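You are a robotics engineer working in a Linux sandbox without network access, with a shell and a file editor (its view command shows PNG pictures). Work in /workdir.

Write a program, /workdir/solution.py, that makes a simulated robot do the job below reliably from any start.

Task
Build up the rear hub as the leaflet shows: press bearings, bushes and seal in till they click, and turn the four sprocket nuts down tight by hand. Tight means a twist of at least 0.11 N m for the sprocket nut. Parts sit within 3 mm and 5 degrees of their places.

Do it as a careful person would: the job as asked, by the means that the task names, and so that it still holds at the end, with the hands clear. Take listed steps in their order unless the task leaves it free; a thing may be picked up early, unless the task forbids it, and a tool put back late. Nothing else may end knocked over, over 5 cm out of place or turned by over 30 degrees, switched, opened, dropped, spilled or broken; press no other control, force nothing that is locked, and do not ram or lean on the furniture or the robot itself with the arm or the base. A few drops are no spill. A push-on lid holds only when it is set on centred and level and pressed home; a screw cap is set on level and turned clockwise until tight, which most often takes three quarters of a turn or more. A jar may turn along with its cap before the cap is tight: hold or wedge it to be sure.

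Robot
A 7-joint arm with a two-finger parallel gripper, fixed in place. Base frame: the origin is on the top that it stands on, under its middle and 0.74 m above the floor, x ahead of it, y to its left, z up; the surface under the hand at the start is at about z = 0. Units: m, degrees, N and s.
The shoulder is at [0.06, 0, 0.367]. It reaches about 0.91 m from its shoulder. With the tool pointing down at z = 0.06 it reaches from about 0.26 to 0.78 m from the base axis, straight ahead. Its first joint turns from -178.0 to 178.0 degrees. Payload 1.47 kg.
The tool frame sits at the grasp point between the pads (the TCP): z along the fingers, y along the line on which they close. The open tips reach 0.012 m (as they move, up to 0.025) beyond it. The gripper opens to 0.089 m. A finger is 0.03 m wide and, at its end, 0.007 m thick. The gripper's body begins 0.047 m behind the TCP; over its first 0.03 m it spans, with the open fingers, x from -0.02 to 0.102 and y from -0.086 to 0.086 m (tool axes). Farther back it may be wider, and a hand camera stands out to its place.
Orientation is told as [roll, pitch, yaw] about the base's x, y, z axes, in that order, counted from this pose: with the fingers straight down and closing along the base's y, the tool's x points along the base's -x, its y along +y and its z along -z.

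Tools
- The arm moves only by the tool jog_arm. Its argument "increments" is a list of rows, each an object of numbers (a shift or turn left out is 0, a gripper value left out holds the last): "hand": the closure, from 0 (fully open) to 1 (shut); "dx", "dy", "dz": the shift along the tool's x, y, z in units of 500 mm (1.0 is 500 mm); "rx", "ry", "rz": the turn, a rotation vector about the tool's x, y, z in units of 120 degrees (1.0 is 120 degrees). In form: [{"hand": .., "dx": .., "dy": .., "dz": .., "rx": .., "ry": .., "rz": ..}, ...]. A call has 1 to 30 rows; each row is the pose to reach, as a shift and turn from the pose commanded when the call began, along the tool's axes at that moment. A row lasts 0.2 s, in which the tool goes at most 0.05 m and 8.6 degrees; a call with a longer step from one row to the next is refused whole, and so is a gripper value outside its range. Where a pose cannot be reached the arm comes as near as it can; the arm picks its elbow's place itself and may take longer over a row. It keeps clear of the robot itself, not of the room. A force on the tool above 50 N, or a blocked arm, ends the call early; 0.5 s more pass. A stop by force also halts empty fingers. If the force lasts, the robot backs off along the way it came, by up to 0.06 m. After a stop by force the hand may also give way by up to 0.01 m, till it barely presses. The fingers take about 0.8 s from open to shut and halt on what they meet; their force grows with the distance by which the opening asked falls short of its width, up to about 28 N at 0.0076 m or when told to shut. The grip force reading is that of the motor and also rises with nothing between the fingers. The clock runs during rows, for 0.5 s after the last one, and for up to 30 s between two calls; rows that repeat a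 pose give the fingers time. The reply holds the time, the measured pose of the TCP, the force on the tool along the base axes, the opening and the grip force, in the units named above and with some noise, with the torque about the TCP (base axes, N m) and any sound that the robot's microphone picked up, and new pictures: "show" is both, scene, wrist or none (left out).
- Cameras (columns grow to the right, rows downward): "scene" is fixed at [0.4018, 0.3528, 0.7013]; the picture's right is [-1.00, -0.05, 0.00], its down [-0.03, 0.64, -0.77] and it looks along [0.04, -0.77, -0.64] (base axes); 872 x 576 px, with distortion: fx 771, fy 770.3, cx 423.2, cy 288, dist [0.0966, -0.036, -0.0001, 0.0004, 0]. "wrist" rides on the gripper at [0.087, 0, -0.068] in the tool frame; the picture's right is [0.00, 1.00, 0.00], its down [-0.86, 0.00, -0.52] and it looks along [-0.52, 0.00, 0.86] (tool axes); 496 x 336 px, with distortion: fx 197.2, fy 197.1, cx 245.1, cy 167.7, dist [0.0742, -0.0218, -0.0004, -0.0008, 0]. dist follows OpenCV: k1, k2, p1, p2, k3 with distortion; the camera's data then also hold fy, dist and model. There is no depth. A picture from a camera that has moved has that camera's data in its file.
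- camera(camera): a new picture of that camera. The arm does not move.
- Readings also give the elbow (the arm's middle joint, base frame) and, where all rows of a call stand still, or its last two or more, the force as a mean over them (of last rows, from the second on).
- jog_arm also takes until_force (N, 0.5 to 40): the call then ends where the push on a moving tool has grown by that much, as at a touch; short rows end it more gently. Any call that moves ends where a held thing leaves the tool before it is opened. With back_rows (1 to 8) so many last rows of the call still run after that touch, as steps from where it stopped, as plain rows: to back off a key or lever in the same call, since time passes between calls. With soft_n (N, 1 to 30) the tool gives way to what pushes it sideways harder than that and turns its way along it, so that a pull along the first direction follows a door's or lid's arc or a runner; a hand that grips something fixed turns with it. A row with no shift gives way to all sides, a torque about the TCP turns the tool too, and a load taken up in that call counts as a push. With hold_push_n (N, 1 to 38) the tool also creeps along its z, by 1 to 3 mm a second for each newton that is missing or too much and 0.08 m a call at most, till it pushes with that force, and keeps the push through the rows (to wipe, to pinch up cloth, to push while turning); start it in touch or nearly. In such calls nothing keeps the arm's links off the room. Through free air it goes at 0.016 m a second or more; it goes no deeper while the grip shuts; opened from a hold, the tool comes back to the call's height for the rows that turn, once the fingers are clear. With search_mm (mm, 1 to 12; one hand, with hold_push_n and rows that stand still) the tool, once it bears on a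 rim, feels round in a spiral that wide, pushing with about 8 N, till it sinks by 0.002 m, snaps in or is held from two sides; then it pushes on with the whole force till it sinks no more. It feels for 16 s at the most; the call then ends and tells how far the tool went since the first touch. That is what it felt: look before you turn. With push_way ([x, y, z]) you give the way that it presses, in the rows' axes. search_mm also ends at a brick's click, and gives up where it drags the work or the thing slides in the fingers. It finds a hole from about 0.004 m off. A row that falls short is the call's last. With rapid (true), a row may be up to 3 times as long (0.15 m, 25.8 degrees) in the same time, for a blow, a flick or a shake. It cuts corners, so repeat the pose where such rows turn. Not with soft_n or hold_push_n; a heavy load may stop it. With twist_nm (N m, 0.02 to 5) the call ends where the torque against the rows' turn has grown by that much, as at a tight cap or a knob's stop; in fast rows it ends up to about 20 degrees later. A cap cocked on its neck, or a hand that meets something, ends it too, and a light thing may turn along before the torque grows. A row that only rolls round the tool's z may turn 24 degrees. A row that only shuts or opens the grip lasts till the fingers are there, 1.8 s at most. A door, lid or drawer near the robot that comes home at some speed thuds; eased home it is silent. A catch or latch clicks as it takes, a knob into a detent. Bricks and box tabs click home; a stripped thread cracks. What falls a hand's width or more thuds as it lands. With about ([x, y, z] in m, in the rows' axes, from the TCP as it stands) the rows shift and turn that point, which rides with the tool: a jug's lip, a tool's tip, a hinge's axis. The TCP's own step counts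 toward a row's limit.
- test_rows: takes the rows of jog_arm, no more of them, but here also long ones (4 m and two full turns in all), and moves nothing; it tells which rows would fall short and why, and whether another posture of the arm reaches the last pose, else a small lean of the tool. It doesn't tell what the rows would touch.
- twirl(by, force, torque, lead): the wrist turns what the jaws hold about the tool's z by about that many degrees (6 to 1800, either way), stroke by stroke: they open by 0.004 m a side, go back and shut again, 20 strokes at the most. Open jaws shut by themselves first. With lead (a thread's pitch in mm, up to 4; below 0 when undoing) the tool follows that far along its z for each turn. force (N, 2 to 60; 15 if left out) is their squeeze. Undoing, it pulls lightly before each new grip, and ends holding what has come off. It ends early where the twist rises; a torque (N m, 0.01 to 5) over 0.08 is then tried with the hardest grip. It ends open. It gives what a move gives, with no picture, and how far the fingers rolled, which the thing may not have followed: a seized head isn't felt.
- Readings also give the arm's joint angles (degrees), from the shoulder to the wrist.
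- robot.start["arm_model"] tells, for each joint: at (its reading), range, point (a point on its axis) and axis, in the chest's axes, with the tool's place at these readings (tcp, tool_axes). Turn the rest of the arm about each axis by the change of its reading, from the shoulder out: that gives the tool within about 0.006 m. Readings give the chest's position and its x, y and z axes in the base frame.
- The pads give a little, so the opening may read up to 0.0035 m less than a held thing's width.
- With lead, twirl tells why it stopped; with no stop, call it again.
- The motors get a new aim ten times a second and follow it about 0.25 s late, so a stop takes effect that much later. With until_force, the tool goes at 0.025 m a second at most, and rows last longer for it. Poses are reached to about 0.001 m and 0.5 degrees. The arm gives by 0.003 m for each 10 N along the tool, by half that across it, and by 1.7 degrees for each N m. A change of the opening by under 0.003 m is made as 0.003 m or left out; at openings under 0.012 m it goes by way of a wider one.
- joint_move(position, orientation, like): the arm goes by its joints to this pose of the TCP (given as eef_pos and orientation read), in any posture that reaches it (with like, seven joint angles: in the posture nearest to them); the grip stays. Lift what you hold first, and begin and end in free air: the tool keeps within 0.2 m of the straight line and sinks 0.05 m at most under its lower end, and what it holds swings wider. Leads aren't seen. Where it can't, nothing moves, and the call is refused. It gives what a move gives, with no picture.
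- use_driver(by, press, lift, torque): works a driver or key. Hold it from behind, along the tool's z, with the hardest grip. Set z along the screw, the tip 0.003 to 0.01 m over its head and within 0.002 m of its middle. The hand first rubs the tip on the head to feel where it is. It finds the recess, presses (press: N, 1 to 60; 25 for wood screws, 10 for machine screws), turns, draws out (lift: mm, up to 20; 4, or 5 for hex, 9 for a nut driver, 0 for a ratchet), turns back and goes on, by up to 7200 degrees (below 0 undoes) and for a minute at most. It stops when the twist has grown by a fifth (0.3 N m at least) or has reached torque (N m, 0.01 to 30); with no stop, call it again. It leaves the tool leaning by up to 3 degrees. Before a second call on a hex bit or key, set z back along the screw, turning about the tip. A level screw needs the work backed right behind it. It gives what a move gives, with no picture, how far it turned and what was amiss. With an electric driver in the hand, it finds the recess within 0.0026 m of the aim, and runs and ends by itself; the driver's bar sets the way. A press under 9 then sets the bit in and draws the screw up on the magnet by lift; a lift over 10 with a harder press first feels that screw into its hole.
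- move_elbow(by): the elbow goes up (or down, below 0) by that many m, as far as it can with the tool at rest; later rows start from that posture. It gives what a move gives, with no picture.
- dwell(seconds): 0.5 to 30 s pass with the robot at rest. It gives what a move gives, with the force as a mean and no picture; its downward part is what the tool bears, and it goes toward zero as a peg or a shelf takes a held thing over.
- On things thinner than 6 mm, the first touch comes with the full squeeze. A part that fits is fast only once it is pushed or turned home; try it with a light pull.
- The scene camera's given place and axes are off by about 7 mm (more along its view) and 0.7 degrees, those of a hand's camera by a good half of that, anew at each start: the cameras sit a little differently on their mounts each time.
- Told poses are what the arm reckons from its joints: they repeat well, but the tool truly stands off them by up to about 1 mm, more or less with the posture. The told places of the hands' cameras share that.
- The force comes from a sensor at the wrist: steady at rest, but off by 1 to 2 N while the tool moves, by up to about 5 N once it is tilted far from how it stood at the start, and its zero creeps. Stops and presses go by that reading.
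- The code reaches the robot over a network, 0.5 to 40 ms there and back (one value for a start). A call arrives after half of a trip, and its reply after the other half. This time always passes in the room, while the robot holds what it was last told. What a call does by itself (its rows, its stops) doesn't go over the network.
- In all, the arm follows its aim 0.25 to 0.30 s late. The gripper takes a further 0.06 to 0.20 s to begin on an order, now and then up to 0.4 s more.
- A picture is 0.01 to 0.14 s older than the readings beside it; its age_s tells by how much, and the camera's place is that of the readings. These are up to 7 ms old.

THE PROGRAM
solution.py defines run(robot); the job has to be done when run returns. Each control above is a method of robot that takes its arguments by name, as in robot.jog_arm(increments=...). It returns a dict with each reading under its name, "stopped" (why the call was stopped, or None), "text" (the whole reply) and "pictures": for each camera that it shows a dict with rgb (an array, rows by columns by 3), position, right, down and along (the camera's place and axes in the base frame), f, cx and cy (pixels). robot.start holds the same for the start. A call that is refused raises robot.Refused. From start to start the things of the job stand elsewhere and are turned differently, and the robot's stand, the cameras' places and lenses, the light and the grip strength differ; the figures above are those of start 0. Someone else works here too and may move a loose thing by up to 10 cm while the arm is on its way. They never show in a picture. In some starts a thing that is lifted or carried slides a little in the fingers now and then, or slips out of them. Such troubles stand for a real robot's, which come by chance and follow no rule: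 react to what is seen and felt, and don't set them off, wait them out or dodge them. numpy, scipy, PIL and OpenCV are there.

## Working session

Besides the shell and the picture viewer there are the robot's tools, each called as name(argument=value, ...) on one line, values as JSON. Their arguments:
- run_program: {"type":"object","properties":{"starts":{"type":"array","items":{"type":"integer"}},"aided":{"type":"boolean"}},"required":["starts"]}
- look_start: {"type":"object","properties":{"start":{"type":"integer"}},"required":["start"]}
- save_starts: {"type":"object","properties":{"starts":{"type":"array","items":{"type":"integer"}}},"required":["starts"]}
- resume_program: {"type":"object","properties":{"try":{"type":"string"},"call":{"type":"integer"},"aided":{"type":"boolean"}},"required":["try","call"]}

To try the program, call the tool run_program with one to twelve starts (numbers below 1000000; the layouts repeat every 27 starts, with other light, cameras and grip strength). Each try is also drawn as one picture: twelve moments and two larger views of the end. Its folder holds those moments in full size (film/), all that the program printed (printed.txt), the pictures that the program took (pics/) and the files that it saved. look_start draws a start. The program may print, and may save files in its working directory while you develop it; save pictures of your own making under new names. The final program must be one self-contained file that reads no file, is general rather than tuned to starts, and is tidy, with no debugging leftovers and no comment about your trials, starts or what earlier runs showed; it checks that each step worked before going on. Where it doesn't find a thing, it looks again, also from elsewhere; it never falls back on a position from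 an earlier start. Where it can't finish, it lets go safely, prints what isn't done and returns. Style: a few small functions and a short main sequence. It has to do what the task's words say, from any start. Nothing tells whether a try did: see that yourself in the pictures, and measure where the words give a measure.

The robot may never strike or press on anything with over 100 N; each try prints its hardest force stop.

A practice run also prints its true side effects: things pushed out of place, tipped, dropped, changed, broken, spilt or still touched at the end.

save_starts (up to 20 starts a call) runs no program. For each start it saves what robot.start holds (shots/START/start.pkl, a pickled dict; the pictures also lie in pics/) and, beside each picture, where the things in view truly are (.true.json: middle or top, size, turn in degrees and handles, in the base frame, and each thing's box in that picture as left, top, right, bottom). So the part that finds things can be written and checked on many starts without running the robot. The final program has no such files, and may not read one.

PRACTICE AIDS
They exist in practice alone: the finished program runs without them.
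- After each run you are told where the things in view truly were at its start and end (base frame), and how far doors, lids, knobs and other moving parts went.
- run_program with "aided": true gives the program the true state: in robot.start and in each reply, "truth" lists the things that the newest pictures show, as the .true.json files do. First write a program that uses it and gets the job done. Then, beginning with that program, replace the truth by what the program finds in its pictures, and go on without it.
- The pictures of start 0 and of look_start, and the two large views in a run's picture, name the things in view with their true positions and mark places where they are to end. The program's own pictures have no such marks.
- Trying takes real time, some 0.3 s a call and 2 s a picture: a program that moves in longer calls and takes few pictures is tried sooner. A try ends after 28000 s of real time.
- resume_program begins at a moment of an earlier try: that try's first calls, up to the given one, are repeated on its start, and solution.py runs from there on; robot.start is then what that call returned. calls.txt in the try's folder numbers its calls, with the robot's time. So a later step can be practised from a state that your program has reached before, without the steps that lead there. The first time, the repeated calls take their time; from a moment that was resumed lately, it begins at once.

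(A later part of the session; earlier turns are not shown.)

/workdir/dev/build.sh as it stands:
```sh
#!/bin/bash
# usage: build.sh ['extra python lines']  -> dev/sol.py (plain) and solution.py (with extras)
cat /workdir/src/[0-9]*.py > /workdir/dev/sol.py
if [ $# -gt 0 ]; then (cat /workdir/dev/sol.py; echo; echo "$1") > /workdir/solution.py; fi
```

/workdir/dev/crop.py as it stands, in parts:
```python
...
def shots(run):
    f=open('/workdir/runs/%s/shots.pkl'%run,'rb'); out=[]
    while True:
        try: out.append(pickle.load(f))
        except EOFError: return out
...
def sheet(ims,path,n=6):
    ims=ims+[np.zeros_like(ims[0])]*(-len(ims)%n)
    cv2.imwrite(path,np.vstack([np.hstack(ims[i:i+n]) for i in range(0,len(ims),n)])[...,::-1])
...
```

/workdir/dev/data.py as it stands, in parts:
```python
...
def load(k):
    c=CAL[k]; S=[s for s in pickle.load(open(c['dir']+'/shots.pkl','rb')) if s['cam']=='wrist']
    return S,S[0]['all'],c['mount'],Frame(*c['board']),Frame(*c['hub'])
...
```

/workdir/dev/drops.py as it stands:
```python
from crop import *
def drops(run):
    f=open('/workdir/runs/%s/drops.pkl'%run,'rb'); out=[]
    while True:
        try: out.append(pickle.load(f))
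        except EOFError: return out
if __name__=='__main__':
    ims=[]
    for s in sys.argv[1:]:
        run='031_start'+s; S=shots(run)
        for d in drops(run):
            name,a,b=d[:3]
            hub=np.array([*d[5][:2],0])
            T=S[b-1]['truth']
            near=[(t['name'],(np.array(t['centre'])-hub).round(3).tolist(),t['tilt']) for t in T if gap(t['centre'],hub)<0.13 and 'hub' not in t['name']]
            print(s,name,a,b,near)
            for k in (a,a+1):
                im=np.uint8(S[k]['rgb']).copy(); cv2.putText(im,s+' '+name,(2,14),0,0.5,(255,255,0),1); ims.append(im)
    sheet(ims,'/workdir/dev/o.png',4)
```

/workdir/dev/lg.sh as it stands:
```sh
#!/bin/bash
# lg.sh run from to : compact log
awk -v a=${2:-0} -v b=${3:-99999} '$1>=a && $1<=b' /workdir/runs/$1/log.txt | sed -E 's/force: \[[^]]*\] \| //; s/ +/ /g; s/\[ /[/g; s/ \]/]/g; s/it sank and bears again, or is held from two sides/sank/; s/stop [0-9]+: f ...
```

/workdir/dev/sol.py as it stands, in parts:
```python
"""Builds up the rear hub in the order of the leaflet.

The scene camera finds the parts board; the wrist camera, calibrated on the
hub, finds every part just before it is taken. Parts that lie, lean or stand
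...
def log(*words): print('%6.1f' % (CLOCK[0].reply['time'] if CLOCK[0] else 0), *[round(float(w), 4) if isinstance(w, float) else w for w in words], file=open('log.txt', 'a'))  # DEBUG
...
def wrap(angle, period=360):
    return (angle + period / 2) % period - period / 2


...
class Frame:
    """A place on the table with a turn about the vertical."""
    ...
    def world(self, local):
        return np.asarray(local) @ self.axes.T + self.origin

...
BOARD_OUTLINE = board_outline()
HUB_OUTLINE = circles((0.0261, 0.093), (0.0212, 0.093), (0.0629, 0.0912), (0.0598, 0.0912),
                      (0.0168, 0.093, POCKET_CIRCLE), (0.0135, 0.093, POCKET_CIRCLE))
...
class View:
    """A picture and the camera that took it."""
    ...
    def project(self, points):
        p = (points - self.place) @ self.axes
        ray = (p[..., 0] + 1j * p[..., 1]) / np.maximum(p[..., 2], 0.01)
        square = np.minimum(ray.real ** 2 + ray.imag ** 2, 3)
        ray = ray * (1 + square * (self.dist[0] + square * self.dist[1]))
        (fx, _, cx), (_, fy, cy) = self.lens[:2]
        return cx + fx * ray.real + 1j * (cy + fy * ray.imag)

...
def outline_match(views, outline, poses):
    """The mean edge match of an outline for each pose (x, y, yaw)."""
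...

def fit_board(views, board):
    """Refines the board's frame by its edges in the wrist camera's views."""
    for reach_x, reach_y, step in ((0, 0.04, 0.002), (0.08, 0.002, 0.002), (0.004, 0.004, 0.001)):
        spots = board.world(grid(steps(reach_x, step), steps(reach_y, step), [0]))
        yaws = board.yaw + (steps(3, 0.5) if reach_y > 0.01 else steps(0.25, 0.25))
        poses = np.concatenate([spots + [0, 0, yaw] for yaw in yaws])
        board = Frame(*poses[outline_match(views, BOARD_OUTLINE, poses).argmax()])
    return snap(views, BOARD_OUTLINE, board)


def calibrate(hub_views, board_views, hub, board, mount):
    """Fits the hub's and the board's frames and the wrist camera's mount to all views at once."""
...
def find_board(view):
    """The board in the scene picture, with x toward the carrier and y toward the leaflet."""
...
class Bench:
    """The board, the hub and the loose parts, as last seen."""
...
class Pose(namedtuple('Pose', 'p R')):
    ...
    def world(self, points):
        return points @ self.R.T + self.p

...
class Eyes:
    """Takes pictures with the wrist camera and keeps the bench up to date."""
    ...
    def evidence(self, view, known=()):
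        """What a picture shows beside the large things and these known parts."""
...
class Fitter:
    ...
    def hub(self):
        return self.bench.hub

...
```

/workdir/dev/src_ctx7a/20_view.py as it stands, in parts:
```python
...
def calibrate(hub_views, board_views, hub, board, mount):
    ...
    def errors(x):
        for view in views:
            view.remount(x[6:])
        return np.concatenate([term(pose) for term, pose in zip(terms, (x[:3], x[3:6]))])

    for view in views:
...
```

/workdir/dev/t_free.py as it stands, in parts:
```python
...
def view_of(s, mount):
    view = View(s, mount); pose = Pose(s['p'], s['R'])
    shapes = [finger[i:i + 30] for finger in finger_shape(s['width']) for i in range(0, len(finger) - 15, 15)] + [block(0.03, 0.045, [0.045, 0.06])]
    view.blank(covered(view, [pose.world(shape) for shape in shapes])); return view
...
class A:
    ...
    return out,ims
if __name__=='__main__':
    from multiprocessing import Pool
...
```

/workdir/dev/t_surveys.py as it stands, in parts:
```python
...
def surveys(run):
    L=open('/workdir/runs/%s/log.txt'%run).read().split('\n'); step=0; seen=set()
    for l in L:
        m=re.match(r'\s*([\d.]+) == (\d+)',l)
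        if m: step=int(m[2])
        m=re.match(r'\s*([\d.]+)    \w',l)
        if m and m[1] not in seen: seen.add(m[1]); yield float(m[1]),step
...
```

View /workdir/dev/o.png

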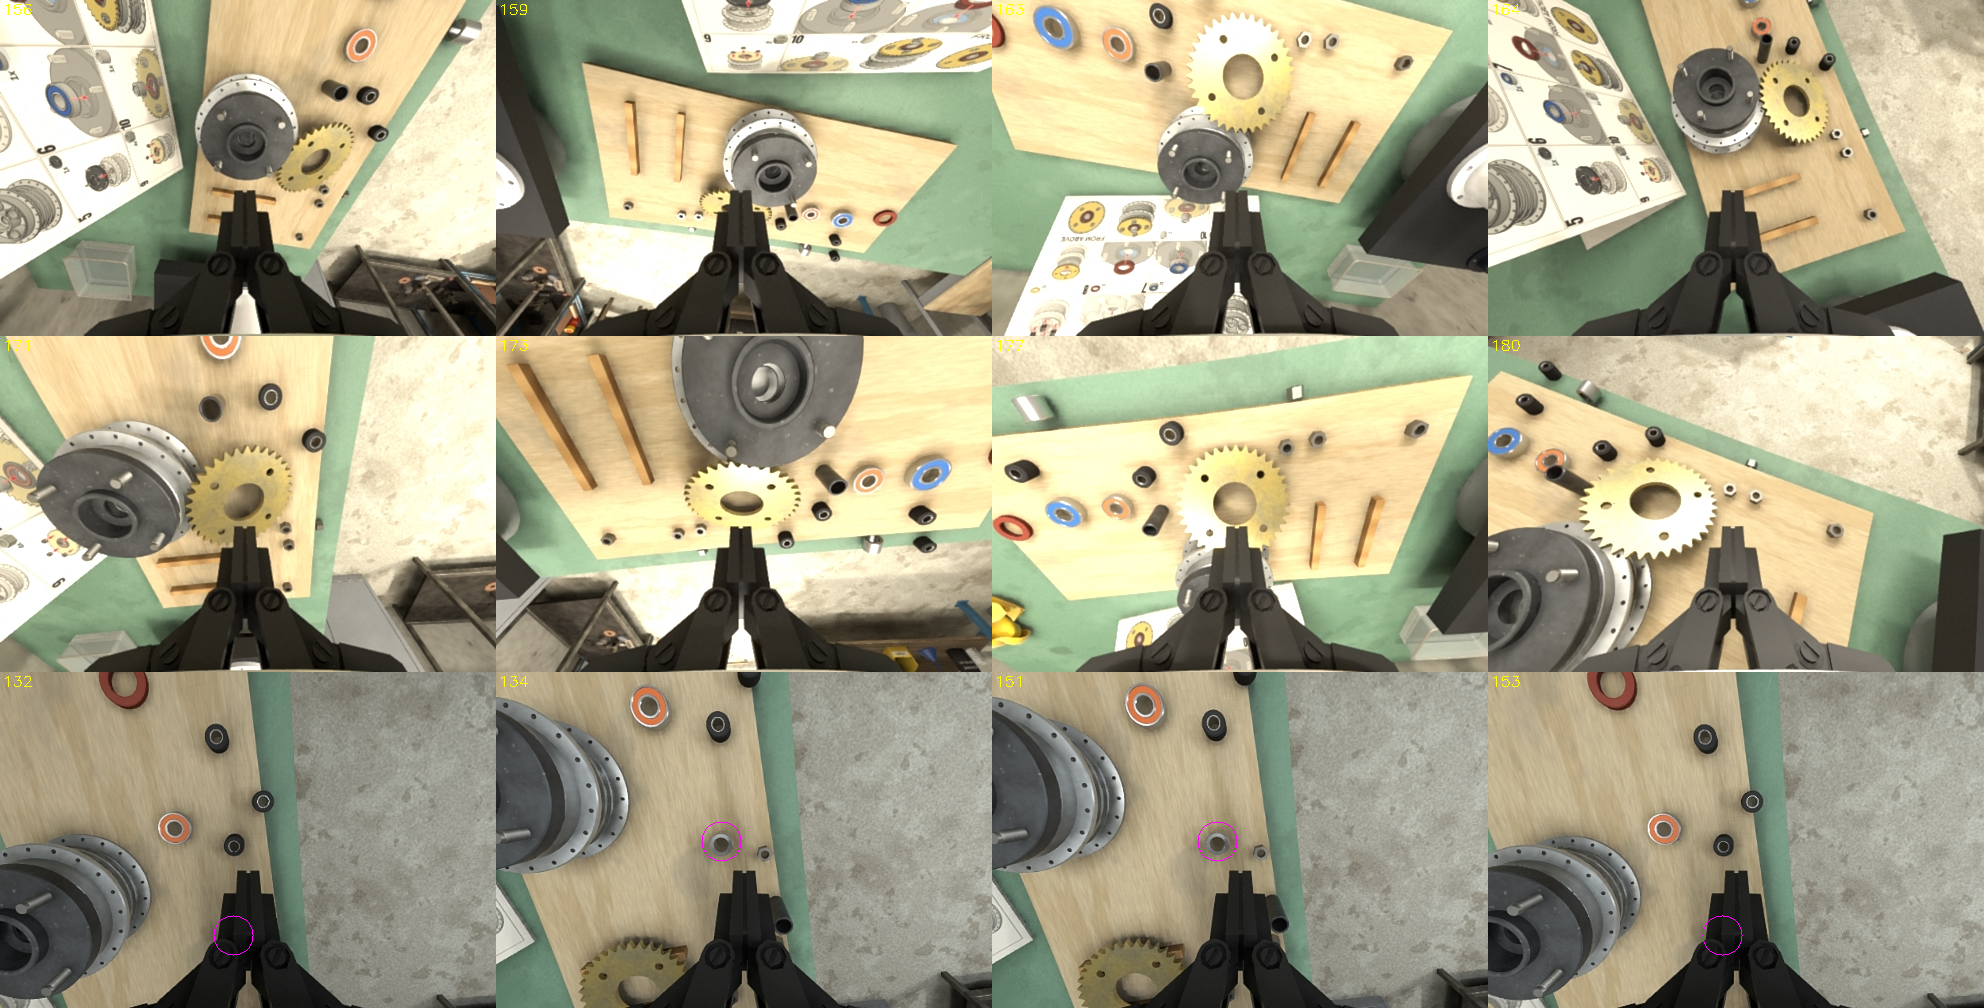

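```bash
cd /workdir; W=150 dev/lg.sh 032_start70 0 47; echo; W=150 dev/lg.sh 031_start70 0 200 | head -40; cd dev; python - <<'EOF'
from t_free import *
S=shots('032_start70'); ims=[]
import re
line=[l for l in open('/workdir/runs/032_start70/log.txt') if 'calibrated' in l][0]
v=[np.array(x.split(),float) for x in re.findall(r'\[([^\]]*)\]',line)]
bench=Bench(Frame(*v[1])); bench.hub.frame=Frame(*v[0]); arm=A(); arm.bench=bench; eyes=Eyes(arm)
for s in S[4:7]:
    view=view_of(s,v[2]); e=eyes.evidence(view)
    im=np.uint8(view.rgb).copy()
    for q in view.project(bench.board.world(BOARD_OUTLINE[0])): cv2.circle(im,(int(q.real),int(q.imag)),1,(255,0,255))
    ims+=[im]+[np.uint8(np.repeat((e.maps[k]*127+127)[...,None],3,2)) for k in ('black','steel','orange')]
sheet(ims,'o.png',4)
EOF
```

```text
 5.9 hub roughly 0.689 [0.513 -0.2619 41.655] [0. 0. 5. 0. 0. 0.]
 24.7 refused it found no way there; nothing moved [0.1232 -0.1458 0.2146] [-66.5943 -54.0189 -0.0029 175.1598 -0.003 68.8511 -0.0312]
 24.7 refused it found no way there; nothing moved [0.1232 -0.1458 0.2146] [-66.5943 -54.0189 -0.0029 175.1598 -0.003 68.8511 -0.0312]
 24.7 refused it found no way there; nothing moved [0.1232 -0.1458 0.2146] [-66.5943 -54.0189 -0.0029 175.1598 -0.003 68.8511 -0.0312]
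 24.7 refused it found no way there; nothing moved [0.1232 -0.1458 0.2146] [-66.5943 -54.0189 -0.0029 175.1598 -0.003 68.8511 -0.0312]
 26.0 refused it found no way there; nothing moved [0.1232 -0.1458 0.25] [-66.5932 -57.3891 -0.0028 170.4568 -0.0022 76.9243 -0.0318]
 27.1 refused it found no way there; nothing moved [0.1232 -0.1458 0.32] [-66.591 -58.9544 -0.0027 159.5544 -0.0015 89.3922 -0.032]
 27.1 refused it found no way there; nothing moved [0.1232 -0.1458 0.2146] [-66.5943 -54.0189 -0.0029 175.1598 -0.003 68.8511 -0.0312]
 27.1 refused it found no way there; nothing moved [0.1232 -0.1458 0.2146] [-66.5943 -54.0189 -0.0029 175.1598 -0.003 68.8511 -0.0312]
 27.1 refused it found no way there; nothing moved [0.1232 -0.1458 0.2146] [-66.5943 -54.0189 -0.0029 175.1598 -0.003 68.8511 -0.0312]
 27.1 refused it found no way there; nothing moved [0.1232 -0.1458 0.2146] [-66.5943 -54.0189 -0.0029 175.1598 -0.003 68.8511 -0.0312]
 27.1 refused it found no way there; nothing moved [0.1232 -0.1458 0.25] [-66.5932 -57.3891 -0.0028 170.4568 -0.0022 76.9243 -0.0318]
 27.1 refused it found no way there; nothing moved [0.1232 -0.1458 0.32] [-66.591 -58.9544 -0.0027 159.5544 -0.0015 89.3922 -0.032]
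 28.7 refused it found no way there; nothing moved [0.1232 -0.1458 0.2146] [-66.5943 -54.0189 -0.0029 175.1598 -0.003 68.8511 -0.0312]
 29.5 refused it found no way there; nothing moved [0.1232 -0.1458 0.2146] [-66.5943 -54.0189 -0.0029 175.1598 -0.003 68.8511 -0.0312]
 30.3 refused it found no way there; nothing moved [0.1232 -0.1458 0.2146] [-66.5943 -54.0189 -0.0029 175.1598 -0.003 68.8511 -0.0312]
 31.1 refused it found no way there; nothing moved [0.1232 -0.1458 0.2146] [-66.5943 -54.0189 -0.0029 175.1598 -0.003 68.8511 -0.0312]
 32.8 refused it found no way there; nothing moved [0.1232 -0.1458 0.25] [-66.5932 -57.3891 -0.0028 170.4568 -0.0022 76.9243 -0.0318]
 35.0 refused it found no way there; nothing moved [0.1232 -0.1458 0.32] [-66.591 -58.9544 -0.0027 159.5544 -0.0015 89.3922 -0.032]
 35.8 refused it found no way there; nothing moved [0.1232 -0.1458 0.2146] [-66.5943 -54.0189 -0.0029 175.1598 -0.003 68.8511 -0.0312]
 36.6 refused it found no way there; nothing moved [0.1232 -0.1458 0.2146] [-66.5943 -54.0189 -0.0029 175.1598 -0.003 68.8511 -0.0312]
 37.5 refused it found no way there; nothing moved [0.1232 -0.1458 0.2146] [-66.5943 -54.0189 -0.0029 175.1598 -0.003 68.8511 -0.0312]
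 38.3 refused it found no way there; nothing moved [0.1232 -0.1458 0.2146] [-66.5943 -54.0189 -0.0029 175.1598 -0.003 68.8511 -0.0312]
 39.1 refused it found no way there; nothing moved [0.1232 -0.1458 0.25] [-66.5932 -57.3891 -0.0028 170.4568 -0.0022 76.9243 -0.0318]
 41.2 refused it found no way there; nothing moved [0.1232 -0.1458 0.32] [-66.591 -58.9544 -0.0027 159.5544 -0.0015 89.3922 -0.032]
 41.2 calibrated [0.5155 -0.261 37.3196] [0.4308 -0.2844 311.5512] [4.9922 -4.1513 5.5027 -0.6296 -2.4089 3.6167]
 43.5 locate gold 0.8784 [-27.694 -5.6854 0.014] yaw 311.5653 [true rocket off [-1.1 -1. -35.] tilt 0 yaw -44.0]
 46.4 locate sprocket carrier 0.7453 [-0.92 21.2994 0.1482] yaw 311.6994 [true arrier off [1.9 0. -43.] tilt 0 yaw -44.0]
 46.4 blue bearing [0.5376 -0.4581 0.025] tilt 0 to 0 score 0.28
 46.4 dust seal [0.611 -0.501 0.022] tilt 0 to 0 score 0.35
 46.4 axle collar [0.523 -0.6081 0.03] tilt 0 to 0 score 0.54
 46.4 axle collar [0.2091 -0.2913 0.014] tilt 90 to -139 score 0.74
 46.4 axle collar [0.1809 -0.2588 0.0175] tilt 31 to 57 score 0.62
 46.4 sprocket nut [0.4911 -0.585 0.0272] tilt 90 to 39 score 0.65
 46.4 sprocket nut [0.4771 -0.5689 0.0272] tilt 90 to 39 score 0.61
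 46.4 sprocket nut [0.4628 -0.5528 0.0272] tilt 90 to 39 score 0.57
 46.4 axle collar [0.152 -0.2267 0.014] tilt 90 to -139 score 0.43
 46.4 axle collar [0.1154 -0.1883 0.014] tilt 90 to -131 score 0.48
 46.4 axle collar [0.6222 -0.2671 0.032] tilt 90 to 82 score 1.39
 46.4 sprocket nut [0.4424 -0.5301 0.0272] tilt 90 to 40 score 0.55
 46.4 spacer tube [0.4165 -0.4909 0.043] tilt 0 to 0 score 0.59
 46.4 sprocket nut [0.0906 -0.1571 0.0055] tilt 0 to 0 score 0.88
 46.4 axle collar [0.3361 -0.3279 0.03] tilt 0 to 0 score 0.24
 46.4 axle collar [0.5816 -0.3153 0.032] tilt 90 to 70 score 0.89
 46.4 scenario C
 46.4 == 6 carrier call 62

 6.1 hub roughly 0.6944 [0.5134 -0.2616 41.6728] [0. 0. 5. 0. 0. 0.]
 25.4 refused it found no way there; nothing moved [0.1232 -0.1458 0.2146] [-66.5943 -54.0189 -0.0029 175.1598 -0.003 68.8511 -0.0312]
 25.4 refused it found no way there; nothing moved [0.1232 -0.1458 0.2146] [-66.5943 -54.0189 -0.0029 175.1598 -0.003 68.8511 -0.0312]
 25.4 refused it found no way there; nothing moved [0.1232 -0.1458 0.2146] [-66.5943 -54.0189 -0.0029 175.1598 -0.003 68.8511 -0.0312]
 25.4 refused it found no way there; nothing moved [0.1232 -0.1458 0.2146] [-66.5943 -54.0189 -0.0029 175.1598 -0.003 68.8511 -0.0312]
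 26.8 refused it found no way there; nothing moved [0.1232 -0.1458 0.25] [-66.5932 -57.3891 -0.0028 170.4568 -0.0022 76.9243 -0.0318]
 27.9 refused it found no way there; nothing moved [0.1232 -0.1458 0.32] [-66.591 -58.9544 -0.0027 159.5544 -0.0015 89.3922 -0.032]
 27.9 refused it found no way there; nothing moved [0.1232 -0.1458 0.2146] [-66.5943 -54.0189 -0.0029 175.1598 -0.003 68.8511 -0.0312]
 27.9 refused it found no way there; nothing moved [0.1232 -0.1458 0.2146] [-66.5943 -54.0189 -0.0029 175.1598 -0.003 68.8511 -0.0312]
 27.9 refused it found no way there; nothing moved [0.1232 -0.1458 0.2146] [-66.5943 -54.0189 -0.0029 175.1598 -0.003 68.8511 -0.0312]
 27.9 refused it found no way there; nothing moved [0.1232 -0.1458 0.2146] [-66.5943 -54.0189 -0.0029 175.1598 -0.003 68.8511 -0.0312]
 27.9 refused it found no way there; nothing moved [0.1232 -0.1458 0.25] [-66.5932 -57.3891 -0.0028 170.4568 -0.0022 76.9243 -0.0318]
 27.9 refused it found no way there; nothing moved [0.1232 -0.1458 0.32] [-66.591 -58.9544 -0.0027 159.5544 -0.0015 89.3922 -0.032]
 29.6 refused it found no way there; nothing moved [0.1232 -0.1458 0.2146] [-66.5943 -54.0189 -0.0029 175.1598 -0.003 68.8511 -0.0312]
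 30.4 refused it found no way there; nothing moved [0.1232 -0.1458 0.2146] [-66.5943 -54.0189 -0.0029 175.1598 -0.003 68.8511 -0.0312]
 31.2 refused it found no way there; nothing moved [0.1232 -0.1458 0.2146] [-66.5943 -54.0189 -0.0029 175.1598 -0.003 68.8511 -0.0312]
 32.0 refused it found no way there; nothing moved [0.1232 -0.1458 0.2146] [-66.5943 -54.0189 -0.0029 175.1598 -0.003 68.8511 -0.0312]
 33.7 refused it found no way there; nothing moved [0.1232 -0.1458 0.25] [-66.5932 -57.3891 -0.0028 170.4568 -0.0022 76.9243 -0.0318]
 35.8 refused it found no way there; nothing moved [0.1232 -0.1458 0.32] [-66.591 -58.9544 -0.0027 159.5544 -0.0015 89.3922 -0.032]
 36.6 refused it found no way there; nothing moved [0.1232 -0.1458 0.2146] [-66.5943 -54.0189 -0.0029 175.1598 -0.003 68.8511 -0.0312]
 37.5 refused it found no way there; nothing moved [0.1232 -0.1458 0.2146] [-66.5943 -54.0189 -0.0029 175.1598 -0.003 68.8511 -0.0312]
 38.3 refused it found no way there; nothing moved [0.1232 -0.1458 0.2146] [-66.5943 -54.0189 -0.0029 175.1598 -0.003 68.8511 -0.0312]
 39.1 refused it found no way there; nothing moved [0.1232 -0.1458 0.2146] [-66.5943 -54.0189 -0.0029 175.1598 -0.003 68.8511 -0.0312]
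 39.9 refused it found no way there; nothing moved [0.1232 -0.1458 0.25] [-66.5932 -57.3891 -0.0028 170.4568 -0.0022 76.9243 -0.0318]
 42.1 refused it found no way there; nothing moved [0.1232 -0.1458 0.32] [-66.591 -58.9544 -0.0027 159.5544 -0.0015 89.3922 -0.032]
 42.1 calibrated [0.5155 -0.2609 34.6476] [0.4354 -0.2875 308.8694] [8.7897 -4.2456 5.6162 -0.7708 -3.7289 5.9419]
 44.9 locate sprocket 0.8483 [-40.8471 -2.0384 -0.0435] yaw 308.8258 [true rocket off [-0.5 4.3 -35.] tilt 0 yaw -44.0]
 48.0 locate carrier 0.7382 [1.9536 33.4287 0.1412] yaw 309.0106 [true arrier off [3.8 -0.3 -43.] tilt 0 yaw -44.0]
 48.0 dust seal [0.5922 -0.5161 0.0415] tilt 90 to 171 score 0.28
 48.0 axle collar [0.5157 -0.6099 0.032] tilt 90 to 39 score 1.15
 48.0 axle collar [0.4793 -0.567 0.032] tilt 90 to 41 score 0.52
 48.0 axle collar [0.497 -0.5881 0.032] tilt 90 to 41 score 0.52
 48.0 axle collar [0.184 -0.2515 0.012] tilt 0 to 0 score 1.15
 48.0 axle collar [0.4533 -0.5379 0.032] tilt 90 to 42 score 0.48
 48.0 axle collar [0.4316 -0.5131 0.032] tilt 90 to 42 score 0.45
 48.0 spacer tube [0.2138 -0.2968 0.025] tilt 0 to 0 score 1.74
 48.0 axle collar [0.1543 -0.2166 0.012] tilt 0 to 0 score 0.98
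 48.0 axle collar [0.1238 -0.1781 0.014] tilt 90 to 130 score 1.01
 48.0 axle collar [0.1108 -0.1599 0.0183] tilt 43 to 128 score 0.52
 48.0 scenario C
```

View /workdir/dev/o.png

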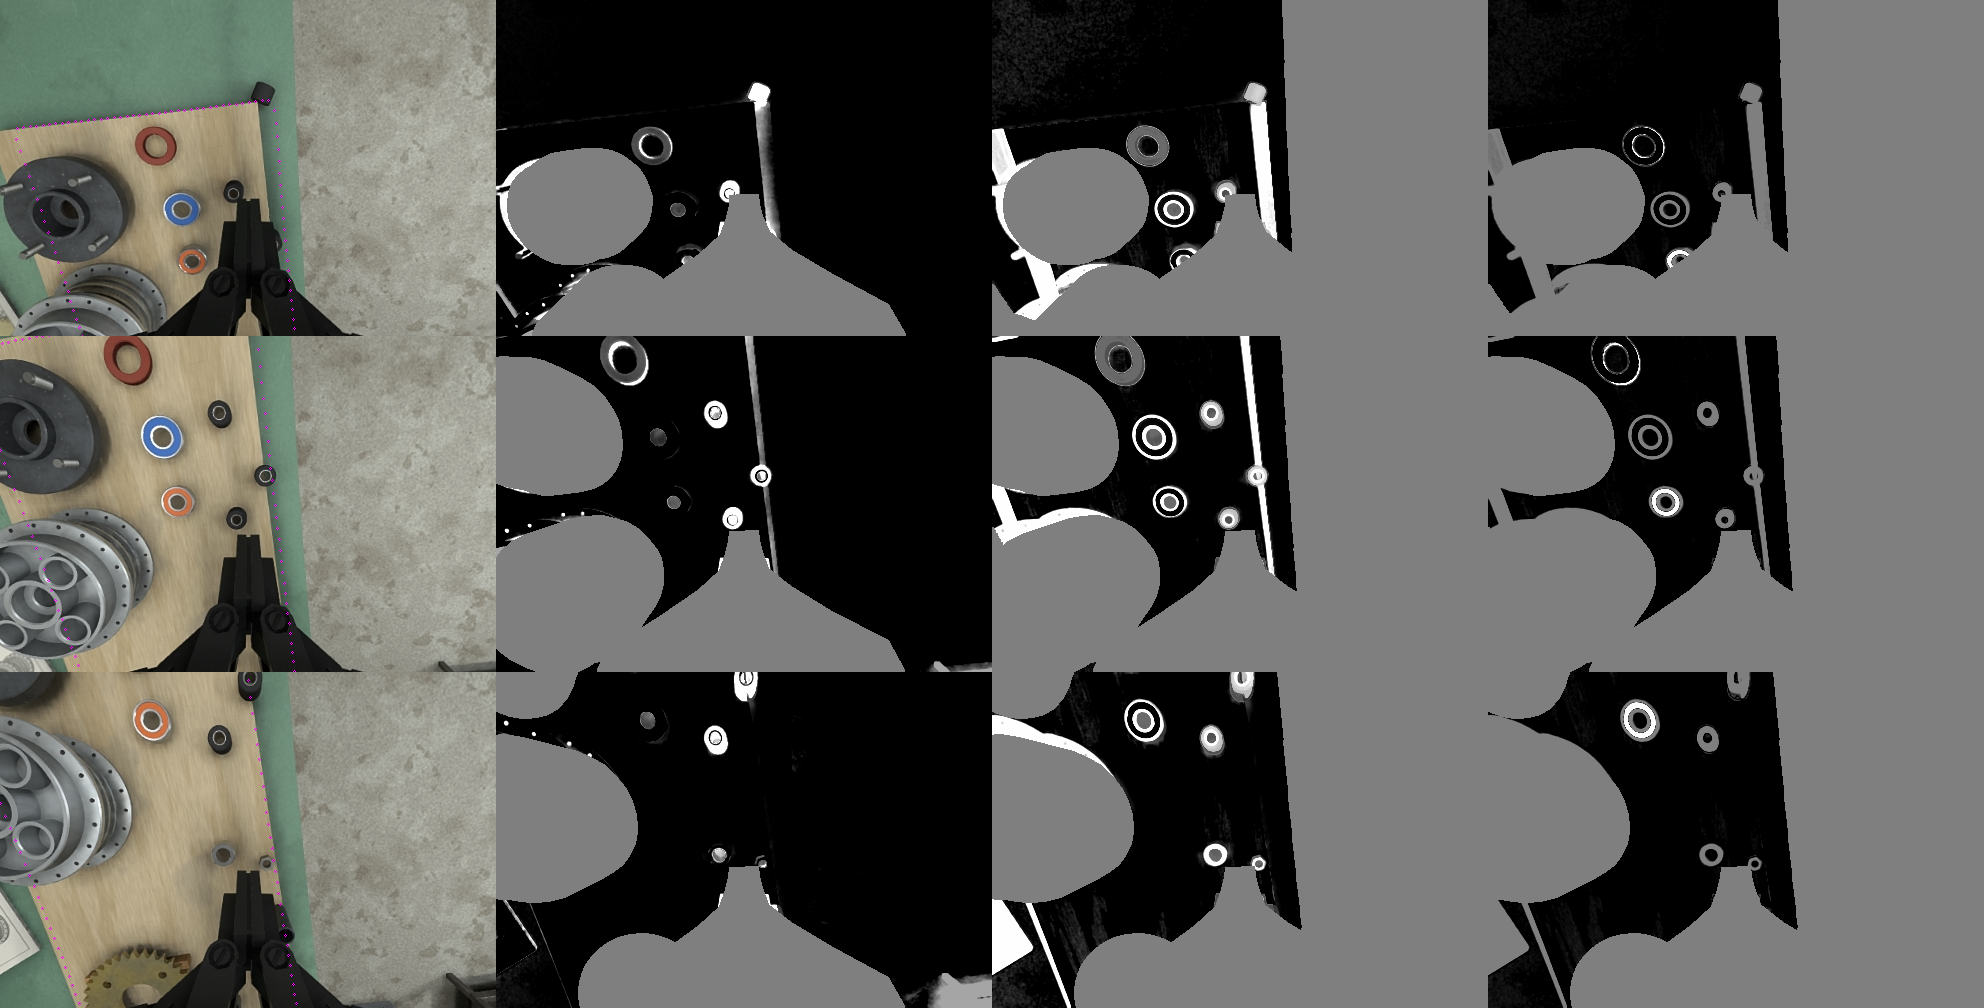

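```bash
cd /workdir/dev; cat > t_cal2.py <<'EOF'
from t_free import *
import re
def replay(run,verbose=True):
    S=shots(run); L=open('/workdir/runs/%s/log.txt'%run).read()
    t_cal=float([l for l in L.split('\n') if 'calibrated' in l][0].split()[0])
    rough=[l for l in L.split('\n') if 'hub roughly' in l][-1]; t0=float(rough.split()[0])
    v=[np.array(x.split(),float) for x in re.findall(r'\[([^\]]*)\]',rough)]
    S=[s for s in S if t0-0.3<=s['time']<=t_cal+0.01]; views=[view_of(s,v[1]) for s in S]
    f=sorted(glob.glob('/workdir/runs/%s/pics/*scene*'%run))
    return S,views,Frame(*v[0]),v[1]
import glob
if __name__=='__main__':
    run=sys.argv[1]; S,views,hub,mount=replay(run)
    print([s['time'] for s in S], glob.glob('/workdir/runs/%s/*'%run), glob.glob('/workdir/runs/%s/pics/*'%run)[:5])
    ims=[]
    for v in views:
        im=np.uint8(v.rgb).copy()
        for q in v.project(hub.world(HUB_OUTLINE[0])): cv2.circle(im,(int(q.real),int(q.imag)),0,(255,0,255))
        ims.append(im)
    sheet(ims,'o.png',4)
EOF
python t_cal2.py 032_start70
```

```text
[5.9, 10.3, 15.5, 18.6, 20.0, 21.6, 23.2, 24.7] ['/workdir/runs/032_start70/log.txt', '/workdir/runs/032_start70/film', '/workdir/runs/032_start70/calls.txt', '/workdir/runs/032_start70/solution.py', '/workdir/runs/032_start70/printed.txt', '/workdir/runs/032_start70/shots.pkl', '/workdir/runs/032_start70/pics', '/workdir/runs/032_start70/film.png'] ['/workdir/runs/032_start70/pics/289_wrist.png', '/workdir/runs/032_start70/pics/136_wrist.png', '/workdir/runs/032_start70/pics/370_wrist.png', '/workdir/runs/032_start70/pics/157_wrist.png', '/workdir/runs/032_start70/pics/125_wrist.png']
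```

View /workdir/dev/o.png

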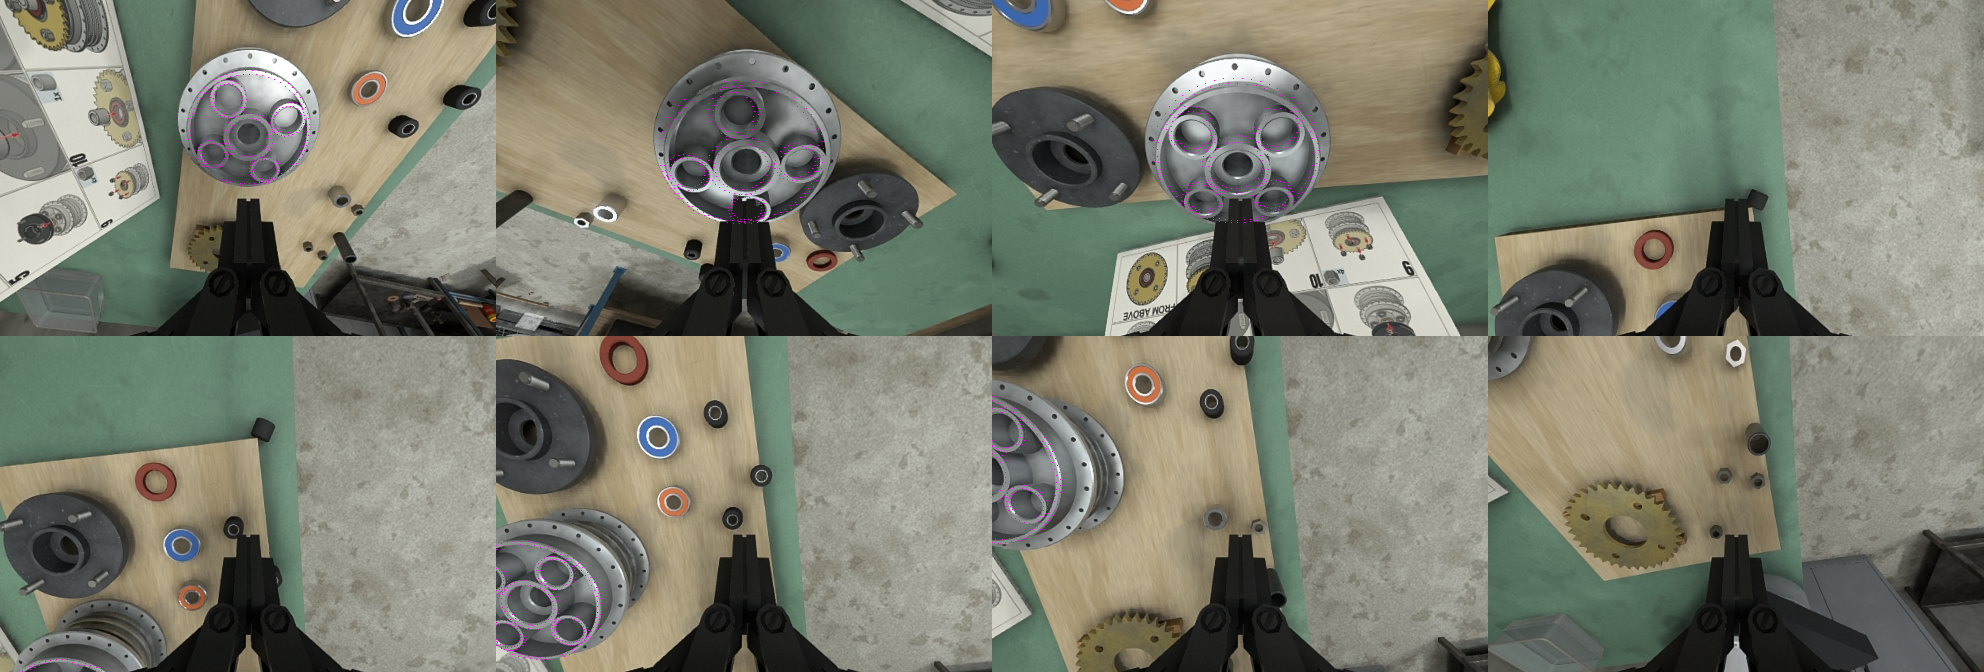

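save_starts(starts=[70])

```text
shots/70: start.pkl, pics/000_scene.true.json, pics/000_wrist.true.json
```

```bash
cd /workdir/dev; cat > t_cal3.py <<'EOF'
from t_cal2 import *
run=sys.argv[1]; k=run.split('start')[1]
S,views,hub,mount=replay(run)
board=find_board(View(pickle.load(open('/workdir/shots/%s/start.pkl'%k,'rb'))['pictures']['scene'])); print('scene',board.pose)
bf=sol.best_fit; fb=sol.fit_board
def best(e,first,scale):
    x=bf(e,first,scale); 
    if len(x)>3: print(x, len(e(x)), np.median(np.abs(e(x))).round(2))
    return x
def fitb(v,b):
    r=fb(v,b); print('fit_board',r.pose, outline_match(v,BOARD_OUTLINE,r.pose[None])); return r
sol.best_fit=best; sol.fit_board=fitb
sol.calibrate(views[:3],views[3:],hub,board,mount)
EOF
python t_cal3.py 032_start70; grep -h calibrated ../runs/0{28,30,31,32}_*/log.txt | sed -E 's/.*\[([^]]*)\]$/\1/' | python -c "
import sys,numpy as np
a=np.array([l.split() for l in sys.stdin],float); np.set_printoptions(precision=2,suppress=True); print(len(a)); print(np.percentile(a,[0,5,25,50,75,95,100],axis=0))"
```

```text
scene [  0.4334  -0.2905 314.    ]
[  0.5155  -0.2609  37.8707   0.4334  -0.2905 314.       4.5896  -4.245    5.4626  -0.6608  -2.255    3.1207] 928 0.21
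[  0.5155  -0.261   36.5815   0.4334  -0.2905 314.       6.4096  -4.0093   5.5415  -0.6027  -2.9083   4.2189] 973 0.2
fit_board [  0.4321  -0.2853 310.8035] [0.1436]
[  0.5155  -0.261   37.1335   0.431   -0.2845 311.3499   5.289   -4.2573   5.51    -0.671   -2.5154   3.7824] 1236 0.23
[  0.5155  -0.261   37.3206   0.4307  -0.2844 311.5482   5.0058  -4.1976   5.5034  -0.646   -2.4147   3.6198] 1226 0.22
[  0.5155  -0.261   37.3052   0.4308  -0.2844 311.5372   4.9963  -4.1765   5.5047  -0.6384  -2.4125   3.6361] 1204 0.21
[  0.5155  -0.261   37.3191   0.4308  -0.2844 311.5496   4.9907  -4.1475   5.5038  -0.628   -2.4085   3.6173] 1222 0.19
46
[[ -3.31  -4.25 -13.12  -0.83  -3.73  -0.51]
 [ -2.34  -4.15 -11.78  -0.6   -0.31  -0.4 ]
 [ -1.62  -1.37  -3.98  -0.35  -0.12  -0.21]
 [ -0.26   0.18   0.39  -0.22   0.09   0.02]
 [  1.09   1.63   3.09  -0.02   0.19   0.23]
 [  3.76   3.77   6.84   0.21   0.57   0.5 ]
 [  8.79   4.44  11.74   0.3    0.73   5.94]]
```

```bash
cd /workdir/dev; python - <<'EOF'
p='../src/20_view.py'; s=open(p).read()
s=s.replace("""        return np.concatenate([term(pose) for term, pose in zip(terms, (x[:3], x[3:6]))])
""","""        small_turn = np.repeat(0.2 * x[9:], 100)    # seen from above, the camera's turn and the hub's look alike
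        return np.concatenate([small_turn, *(term(pose) for term, pose in zip(terms, (x[:3], x[3:6])))])
""")
open(p,'w').write(s)
EOF
./build.sh; cat > t_cal4.py <<'EOF'
from t_cal2 import *
import os
def job(run):
    k=run.split('start')[1]
    try: S,views,hub,mount=replay(run)
    except Exception as e: return run+' '+repr(e)
    line=[l for l in open('/workdir/runs/%s/log.txt'%run) if 'calibrated' in l][0]
    old=[np.array(x.split(),float) for x in re.findall(r'\[([^\]]*)\]',line)]
    f='/workdir/shots/%s/start.pkl'%k
    board=find_board(View(pickle.load(open(f,'rb'))['pictures']['scene'])) if os.path.exists(f) else Frame(*old[1]+[.004,-.006,1.5])
    h,b,m=sol.calibrate(views[:3],views[3:],hub,board,mount)
    T=[t for t in S[0]['truth'] if 'rear hub' in t['name']][0]
    return '%s hub off %s yaw %.1f  mount %s  change %s board %.2f'%(run,((h.pose[:2]-T['centre'][:2])*1e3).round(1),wrap(h.yaw-T['yaw'],90),m.round(2),(m-old[2]).round(2),outline_match(views,BOARD_OUTLINE,b.pose[None])[0])
if __name__=='__main__':
    from multiprocessing import Pool
    runs=sorted(os.path.basename(r) for r in glob.glob('/workdir/runs/02[8]_*')+glob.glob('/workdir/runs/03[0-9]_*'))
    for l in Pool(2).imap(job,runs): print(l,flush=True)
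EOF
export OMP_NUM_THREADS=1; timeout 570 python t_cal4.py
```

```text
028_start0 hub off [ 1.  -0.9] yaw -0.5  mount [-0.36 -0.6   3.69 -0.23 -0.33  0.51]  change [-0.01  0.02 -0.    0.01  0.   -0.01] board 0.22
028_start11 hub off [-0.4  0.6] yaw 0.3  mount [ 1.59  0.54 -3.85  0.07  0.36 -0.32]  change [ 0.01 -0.    0.   -0.   -0.    0.  ] board 0.22
028_start12 hub off [-0.5  0.6] yaw -0.1  mount [ 0.5   0.72 -0.58 -0.28  0.09  0.01]  change [ 0.    0.02 -0.01  0.01 -0.   -0.  ] board 0.21
028_start13 hub off [ 0.2 -0.1] yaw -0.2  mount [-0.16  2.92  1.42 -0.4   0.17  0.26]  change [ 0.01  0.03 -0.    0.01 -0.   -0.  ] board 0.22
028_start24 hub off [-0.2  0.2] yaw 0.6  mount [-2.12 -3.    6.95 -0.17  0.19  0.12]  change [ 0.    0.01 -0.    0.   -0.   -0.  ] board 0.23
028_start25 hub off [0.1 0.5] yaw -0.3  mount [ 0.19  1.68 -4.69 -0.06  0.6   0.33]  change [ 0.01 -0.01 -0.   -0.   -0.   -0.  ] board 0.23
028_start26 hub off [0.3 0.3] yaw 0.1  mount [-2.39 -3.63 -5.08 -0.33  0.09 -0.51]  change [ 0.    0.02 -0.    0.01 -0.    0.01] board 0.24
028_start3 hub off [-0.7 -0.4] yaw -0.2  mount [-1.91  3.58  2.07 -0.01  0.25 -0.27]  change [ 0.   -0.01 -0.   -0.   -0.    0.01] board 0.25
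028_start4 hub off [-0.8  0.4] yaw 0.0  mount [ 1.21 -0.4  -0.92 -0.1   0.07 -0.5 ]  change [ 0.  0.  0.  0. -0.  0.] board 0.24
028_start5 hub off [ 0.3 -0. ] yaw 0.4  mount [-2.08 -2.78 -4.02 -0.26  0.72 -0.19]  change [ 0.01  0.01 -0.    0.   -0.   -0.  ] board 0.24
030_start28 hub off [-1.   0.6] yaw 0.5  mount [ 3.52 -2.56 -2.08  0.21  0.14  0.08]  change [ 0.   -0.01  0.   -0.   -0.   -0.  ] board 0.25
030_start33 hub off [ 0.2 -1. ] yaw -0.0  mount [ 0.22 -0.13 -0.25 -0.07  0.25  0.29]  change [ 0.01  0.01 -0.    0.   -0.   -0.  ] board 0.23
030_start34 hub off [ 0.6 -0.5] yaw 0.2  mount [-1.7  -1.38 -9.24  0.19 -0.01  0.23]  change [ 0.01 -0.01  0.   -0.   -0.   -0.01] board 0.25
030_start37 hub off [-1.5 -1.1] yaw 0.2  mount [-0.01  3.16 -9.99 -0.32  0.11 -0.24]  change [-0.    0.03 -0.    0.01 -0.    0.  ] board 0.24
030_start41 hub off [-0.1  0.4] yaw 0.3  mount [ 2.71  1.38 -6.7  -0.81 -0.16 -0.1 ]  change [ 0.01  0.05 -0.01  0.02 -0.   -0.  ] board 0.24
030_start42 hub off [ 0.3 -0.5] yaw -0.4  mount [ 0.62  3.8   2.78 -0.1   0.13  0.42]  change [ 0.01  0.    0.    0.   -0.   -0.01] board 0.25
030_start43 hub off [-1.  -1.2] yaw 0.1  mount [ -0.66   0.39 -12.37   0.14  -0.02   0.  ]  change [ 0.   -0.01  0.   -0.   -0.    0.  ] board 0.24
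030_start44 hub off [ 0.4 -0.4] yaw 0.0  mount [ 1.28  3.7   2.41 -0.11  0.33  0.23]  change [ 0.    0.01 -0.    0.   -0.   -0.  ] board 0.24
030_start45 hub off [-0.5 -0.1] yaw 0.2  mount [-1.39 -1.39 -6.34  0.29  0.36 -0.11]  change [ 0.01 -0.02  0.01 -0.01 -0.    0.  ] board 0.23
030_start46 hub off [-0.3 -0.6] yaw -0.0  mount [-1.21 -1.32  0.74 -0.24  0.06 -0.24]  change [ 0.01  0.03 -0.    0.01 -0.    0.01] board 0.24
030_start47 hub off [-0.1 -0.4] yaw -0.2  mount [-1.58 -1.19  0.81 -0.5   0.08 -0.35]  change [ 0.    0.02 -0.01  0.01 -0.    0.  ] board 0.24
030_start48 hub off [ 0.8 -0.5] yaw 0.2  mount [-1.63 -3.48  1.   -0.42  0.09  0.23]  change [ 0.01  0.03 -0.01  0.01 -0.   -0.  ] board 0.24
031_start57 hub off [0.3 0.1] yaw -0.2  mount [-3.29  2.67  1.44 -0.35  0.08  0.08]  change [ 0.    0.01 -0.    0.   -0.   -0.  ] board 0.26
031_start59 hub off [ 0.5 -0.8] yaw 0.5  mount [-1.28 -4.13  6.5  -0.23 -0.19  0.2 ]  change [-0.    0.01 -0.    0.    0.   -0.  ] board 0.24
031_start61 hub off [ 0.  -0.7] yaw -0.3  mount [ 0.27  4.31  3.23  0.19 -0.03 -0.21]  change [-0.   -0.01  0.   -0.    0.    0.  ] board 0.25
031_start64 hub off [-0.3  0.4] yaw 0.3  mount [ 3.81 -3.88 -0.89 -0.05 -0.1   0.26]  change [-0.01  0.01 -0.    0.    0.   -0.01] board 0.22
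031_start68 hub off [ 0.1 -0. ] yaw 0.1  mount [ -1.91   0.79 -13.13  -0.28   0.22  -0.36]  change [ 0.    0.01 -0.    0.   -0.    0.  ] board 0.24
031_start69 hub off [1.2 0.1] yaw -0.4  mount [ 1.1  -1.06 11.72  0.2   0.11 -0.07]  change [-0.   -0.02  0.   -0.01  0.    0.  ] board 0.24
031_start70 hub off [0.5 0.3] yaw 0.1  mount [-1.94 -4.36  5.51 -0.69  0.11 -0.44]  change [-10.72  -0.11  -0.11   0.08   3.84  -6.38] board 0.22
031_start74 hub off [ 0.5 -0.8] yaw -0.3  mount [-0.78  0.19 -0.02 -0.51  0.55  0.14]  change [ 0.03  0.04 -0.    0.01 -0.01 -0.  ] board 0.24
031_start75 hub off [-0.  -0.5] yaw 0.2  mount [ 1.39  3.03 -1.71 -0.12  0.12 -0.31]  change [ 0.    0.   -0.01  0.   -0.    0.01] board 0.24
031_start76 hub off [-0.4 -0.3] yaw 0.2  mount [-1.19  0.03 -6.83  0.   -0.25  0.22]  change [-0.01 -0.   -0.   -0.    0.   -0.  ] board 0.25
031_start79 hub off [ 0.5 -1. ] yaw -0.4  mount [ 0.4   0.57  1.35 -0.48 -0.12  0.01]  change [ 0.01  0.04 -0.01  0.01 -0.   -0.  ] board 0.23
031_start80 hub off [ 0.2 -0.8] yaw 0.1  mount [-1.72  1.23  4.94 -0.25 -0.19  0.  ]  change [-0.    0.01 -0.    0.    0.   -0.  ] board 0.23
032_start57 hub off [0.3 0. ] yaw -0.2  mount [-3.3   2.61  1.43 -0.36  0.08  0.09]  change [ 0.    0.01 -0.    0.   -0.   -0.  ] board 0.26
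032_start59 hub off [ 0.5 -0.8] yaw 0.5  mount [-1.23 -4.16  6.46 -0.22 -0.2   0.19]  change [-0.01  0.01 -0.    0.    0.   -0.  ] board 0.24
032_start61 hub off [ 0.1 -0.7] yaw -0.2  mount [ 0.29  4.43  3.19  0.22 -0.02 -0.21]  change [-0.   -0.01  0.   -0.    0.    0.  ] board 0.25
032_start64 hub off [-0.1  0.2] yaw 0.3  mount [ 3.56 -4.   -0.93 -0.1  -0.06  0.25]  change [-0.    0.01 -0.    0.    0.   -0.  ] board 0.22
032_start68 hub off [ 0.2 -0.5] yaw 0.1  mount [ -2.18   0.58 -12.93  -0.3    0.29  -0.4 ]  change [ 0.01  0.01 -0.01  0.   -0.    0.01] board 0.24
032_start69 hub off [1.2 0.1] yaw -0.4  mount [ 1.08 -1.04 11.74  0.19  0.11 -0.07]  change [ 0.   -0.01  0.   -0.   -0.    0.  ] board 0.24
032_start70 hub off [0.5 0.2] yaw 0.1  mount [-1.85 -4.19  5.53 -0.62  0.05 -0.45]  change [-6.85 -0.04  0.02  0.01  2.46 -4.07] board 0.22
032_start74 hub off [ 0.4 -0.8] yaw -0.3  mount [-0.95  0.24  0.01 -0.5   0.57  0.14]  change [ 0.01  0.03 -0.01  0.01 -0.   -0.  ] board 0.25
032_start75 hub off [-0.  -0.4] yaw 0.2  mount [ 1.4   3.29 -1.82 -0.04  0.11 -0.3 ]  change [ 0.   -0.01 -0.01 -0.   -0.    0.01] board 0.24
032_start76 hub off [-0.4 -0.2] yaw 0.2  mount [-1.12 -0.03 -6.85 -0.01 -0.26  0.22]  change [-0.01 -0.   -0.   -0.    0.   -0.01] board 0.25
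032_start79 hub off [ 0.6 -1. ] yaw -0.4  mount [ 0.46  0.61  1.36 -0.46 -0.14  0.03]  change [ 0.01  0.04 -0.01  0.01 -0.   -0.  ] board 0.23
032_start80 hub off [ 0.1 -0.7] yaw 0.1  mount [-1.63  1.46  4.9  -0.21 -0.2  -0.05]  change [-0.    0.01 -0.    0.    0.   -0.  ] board 0.23
```

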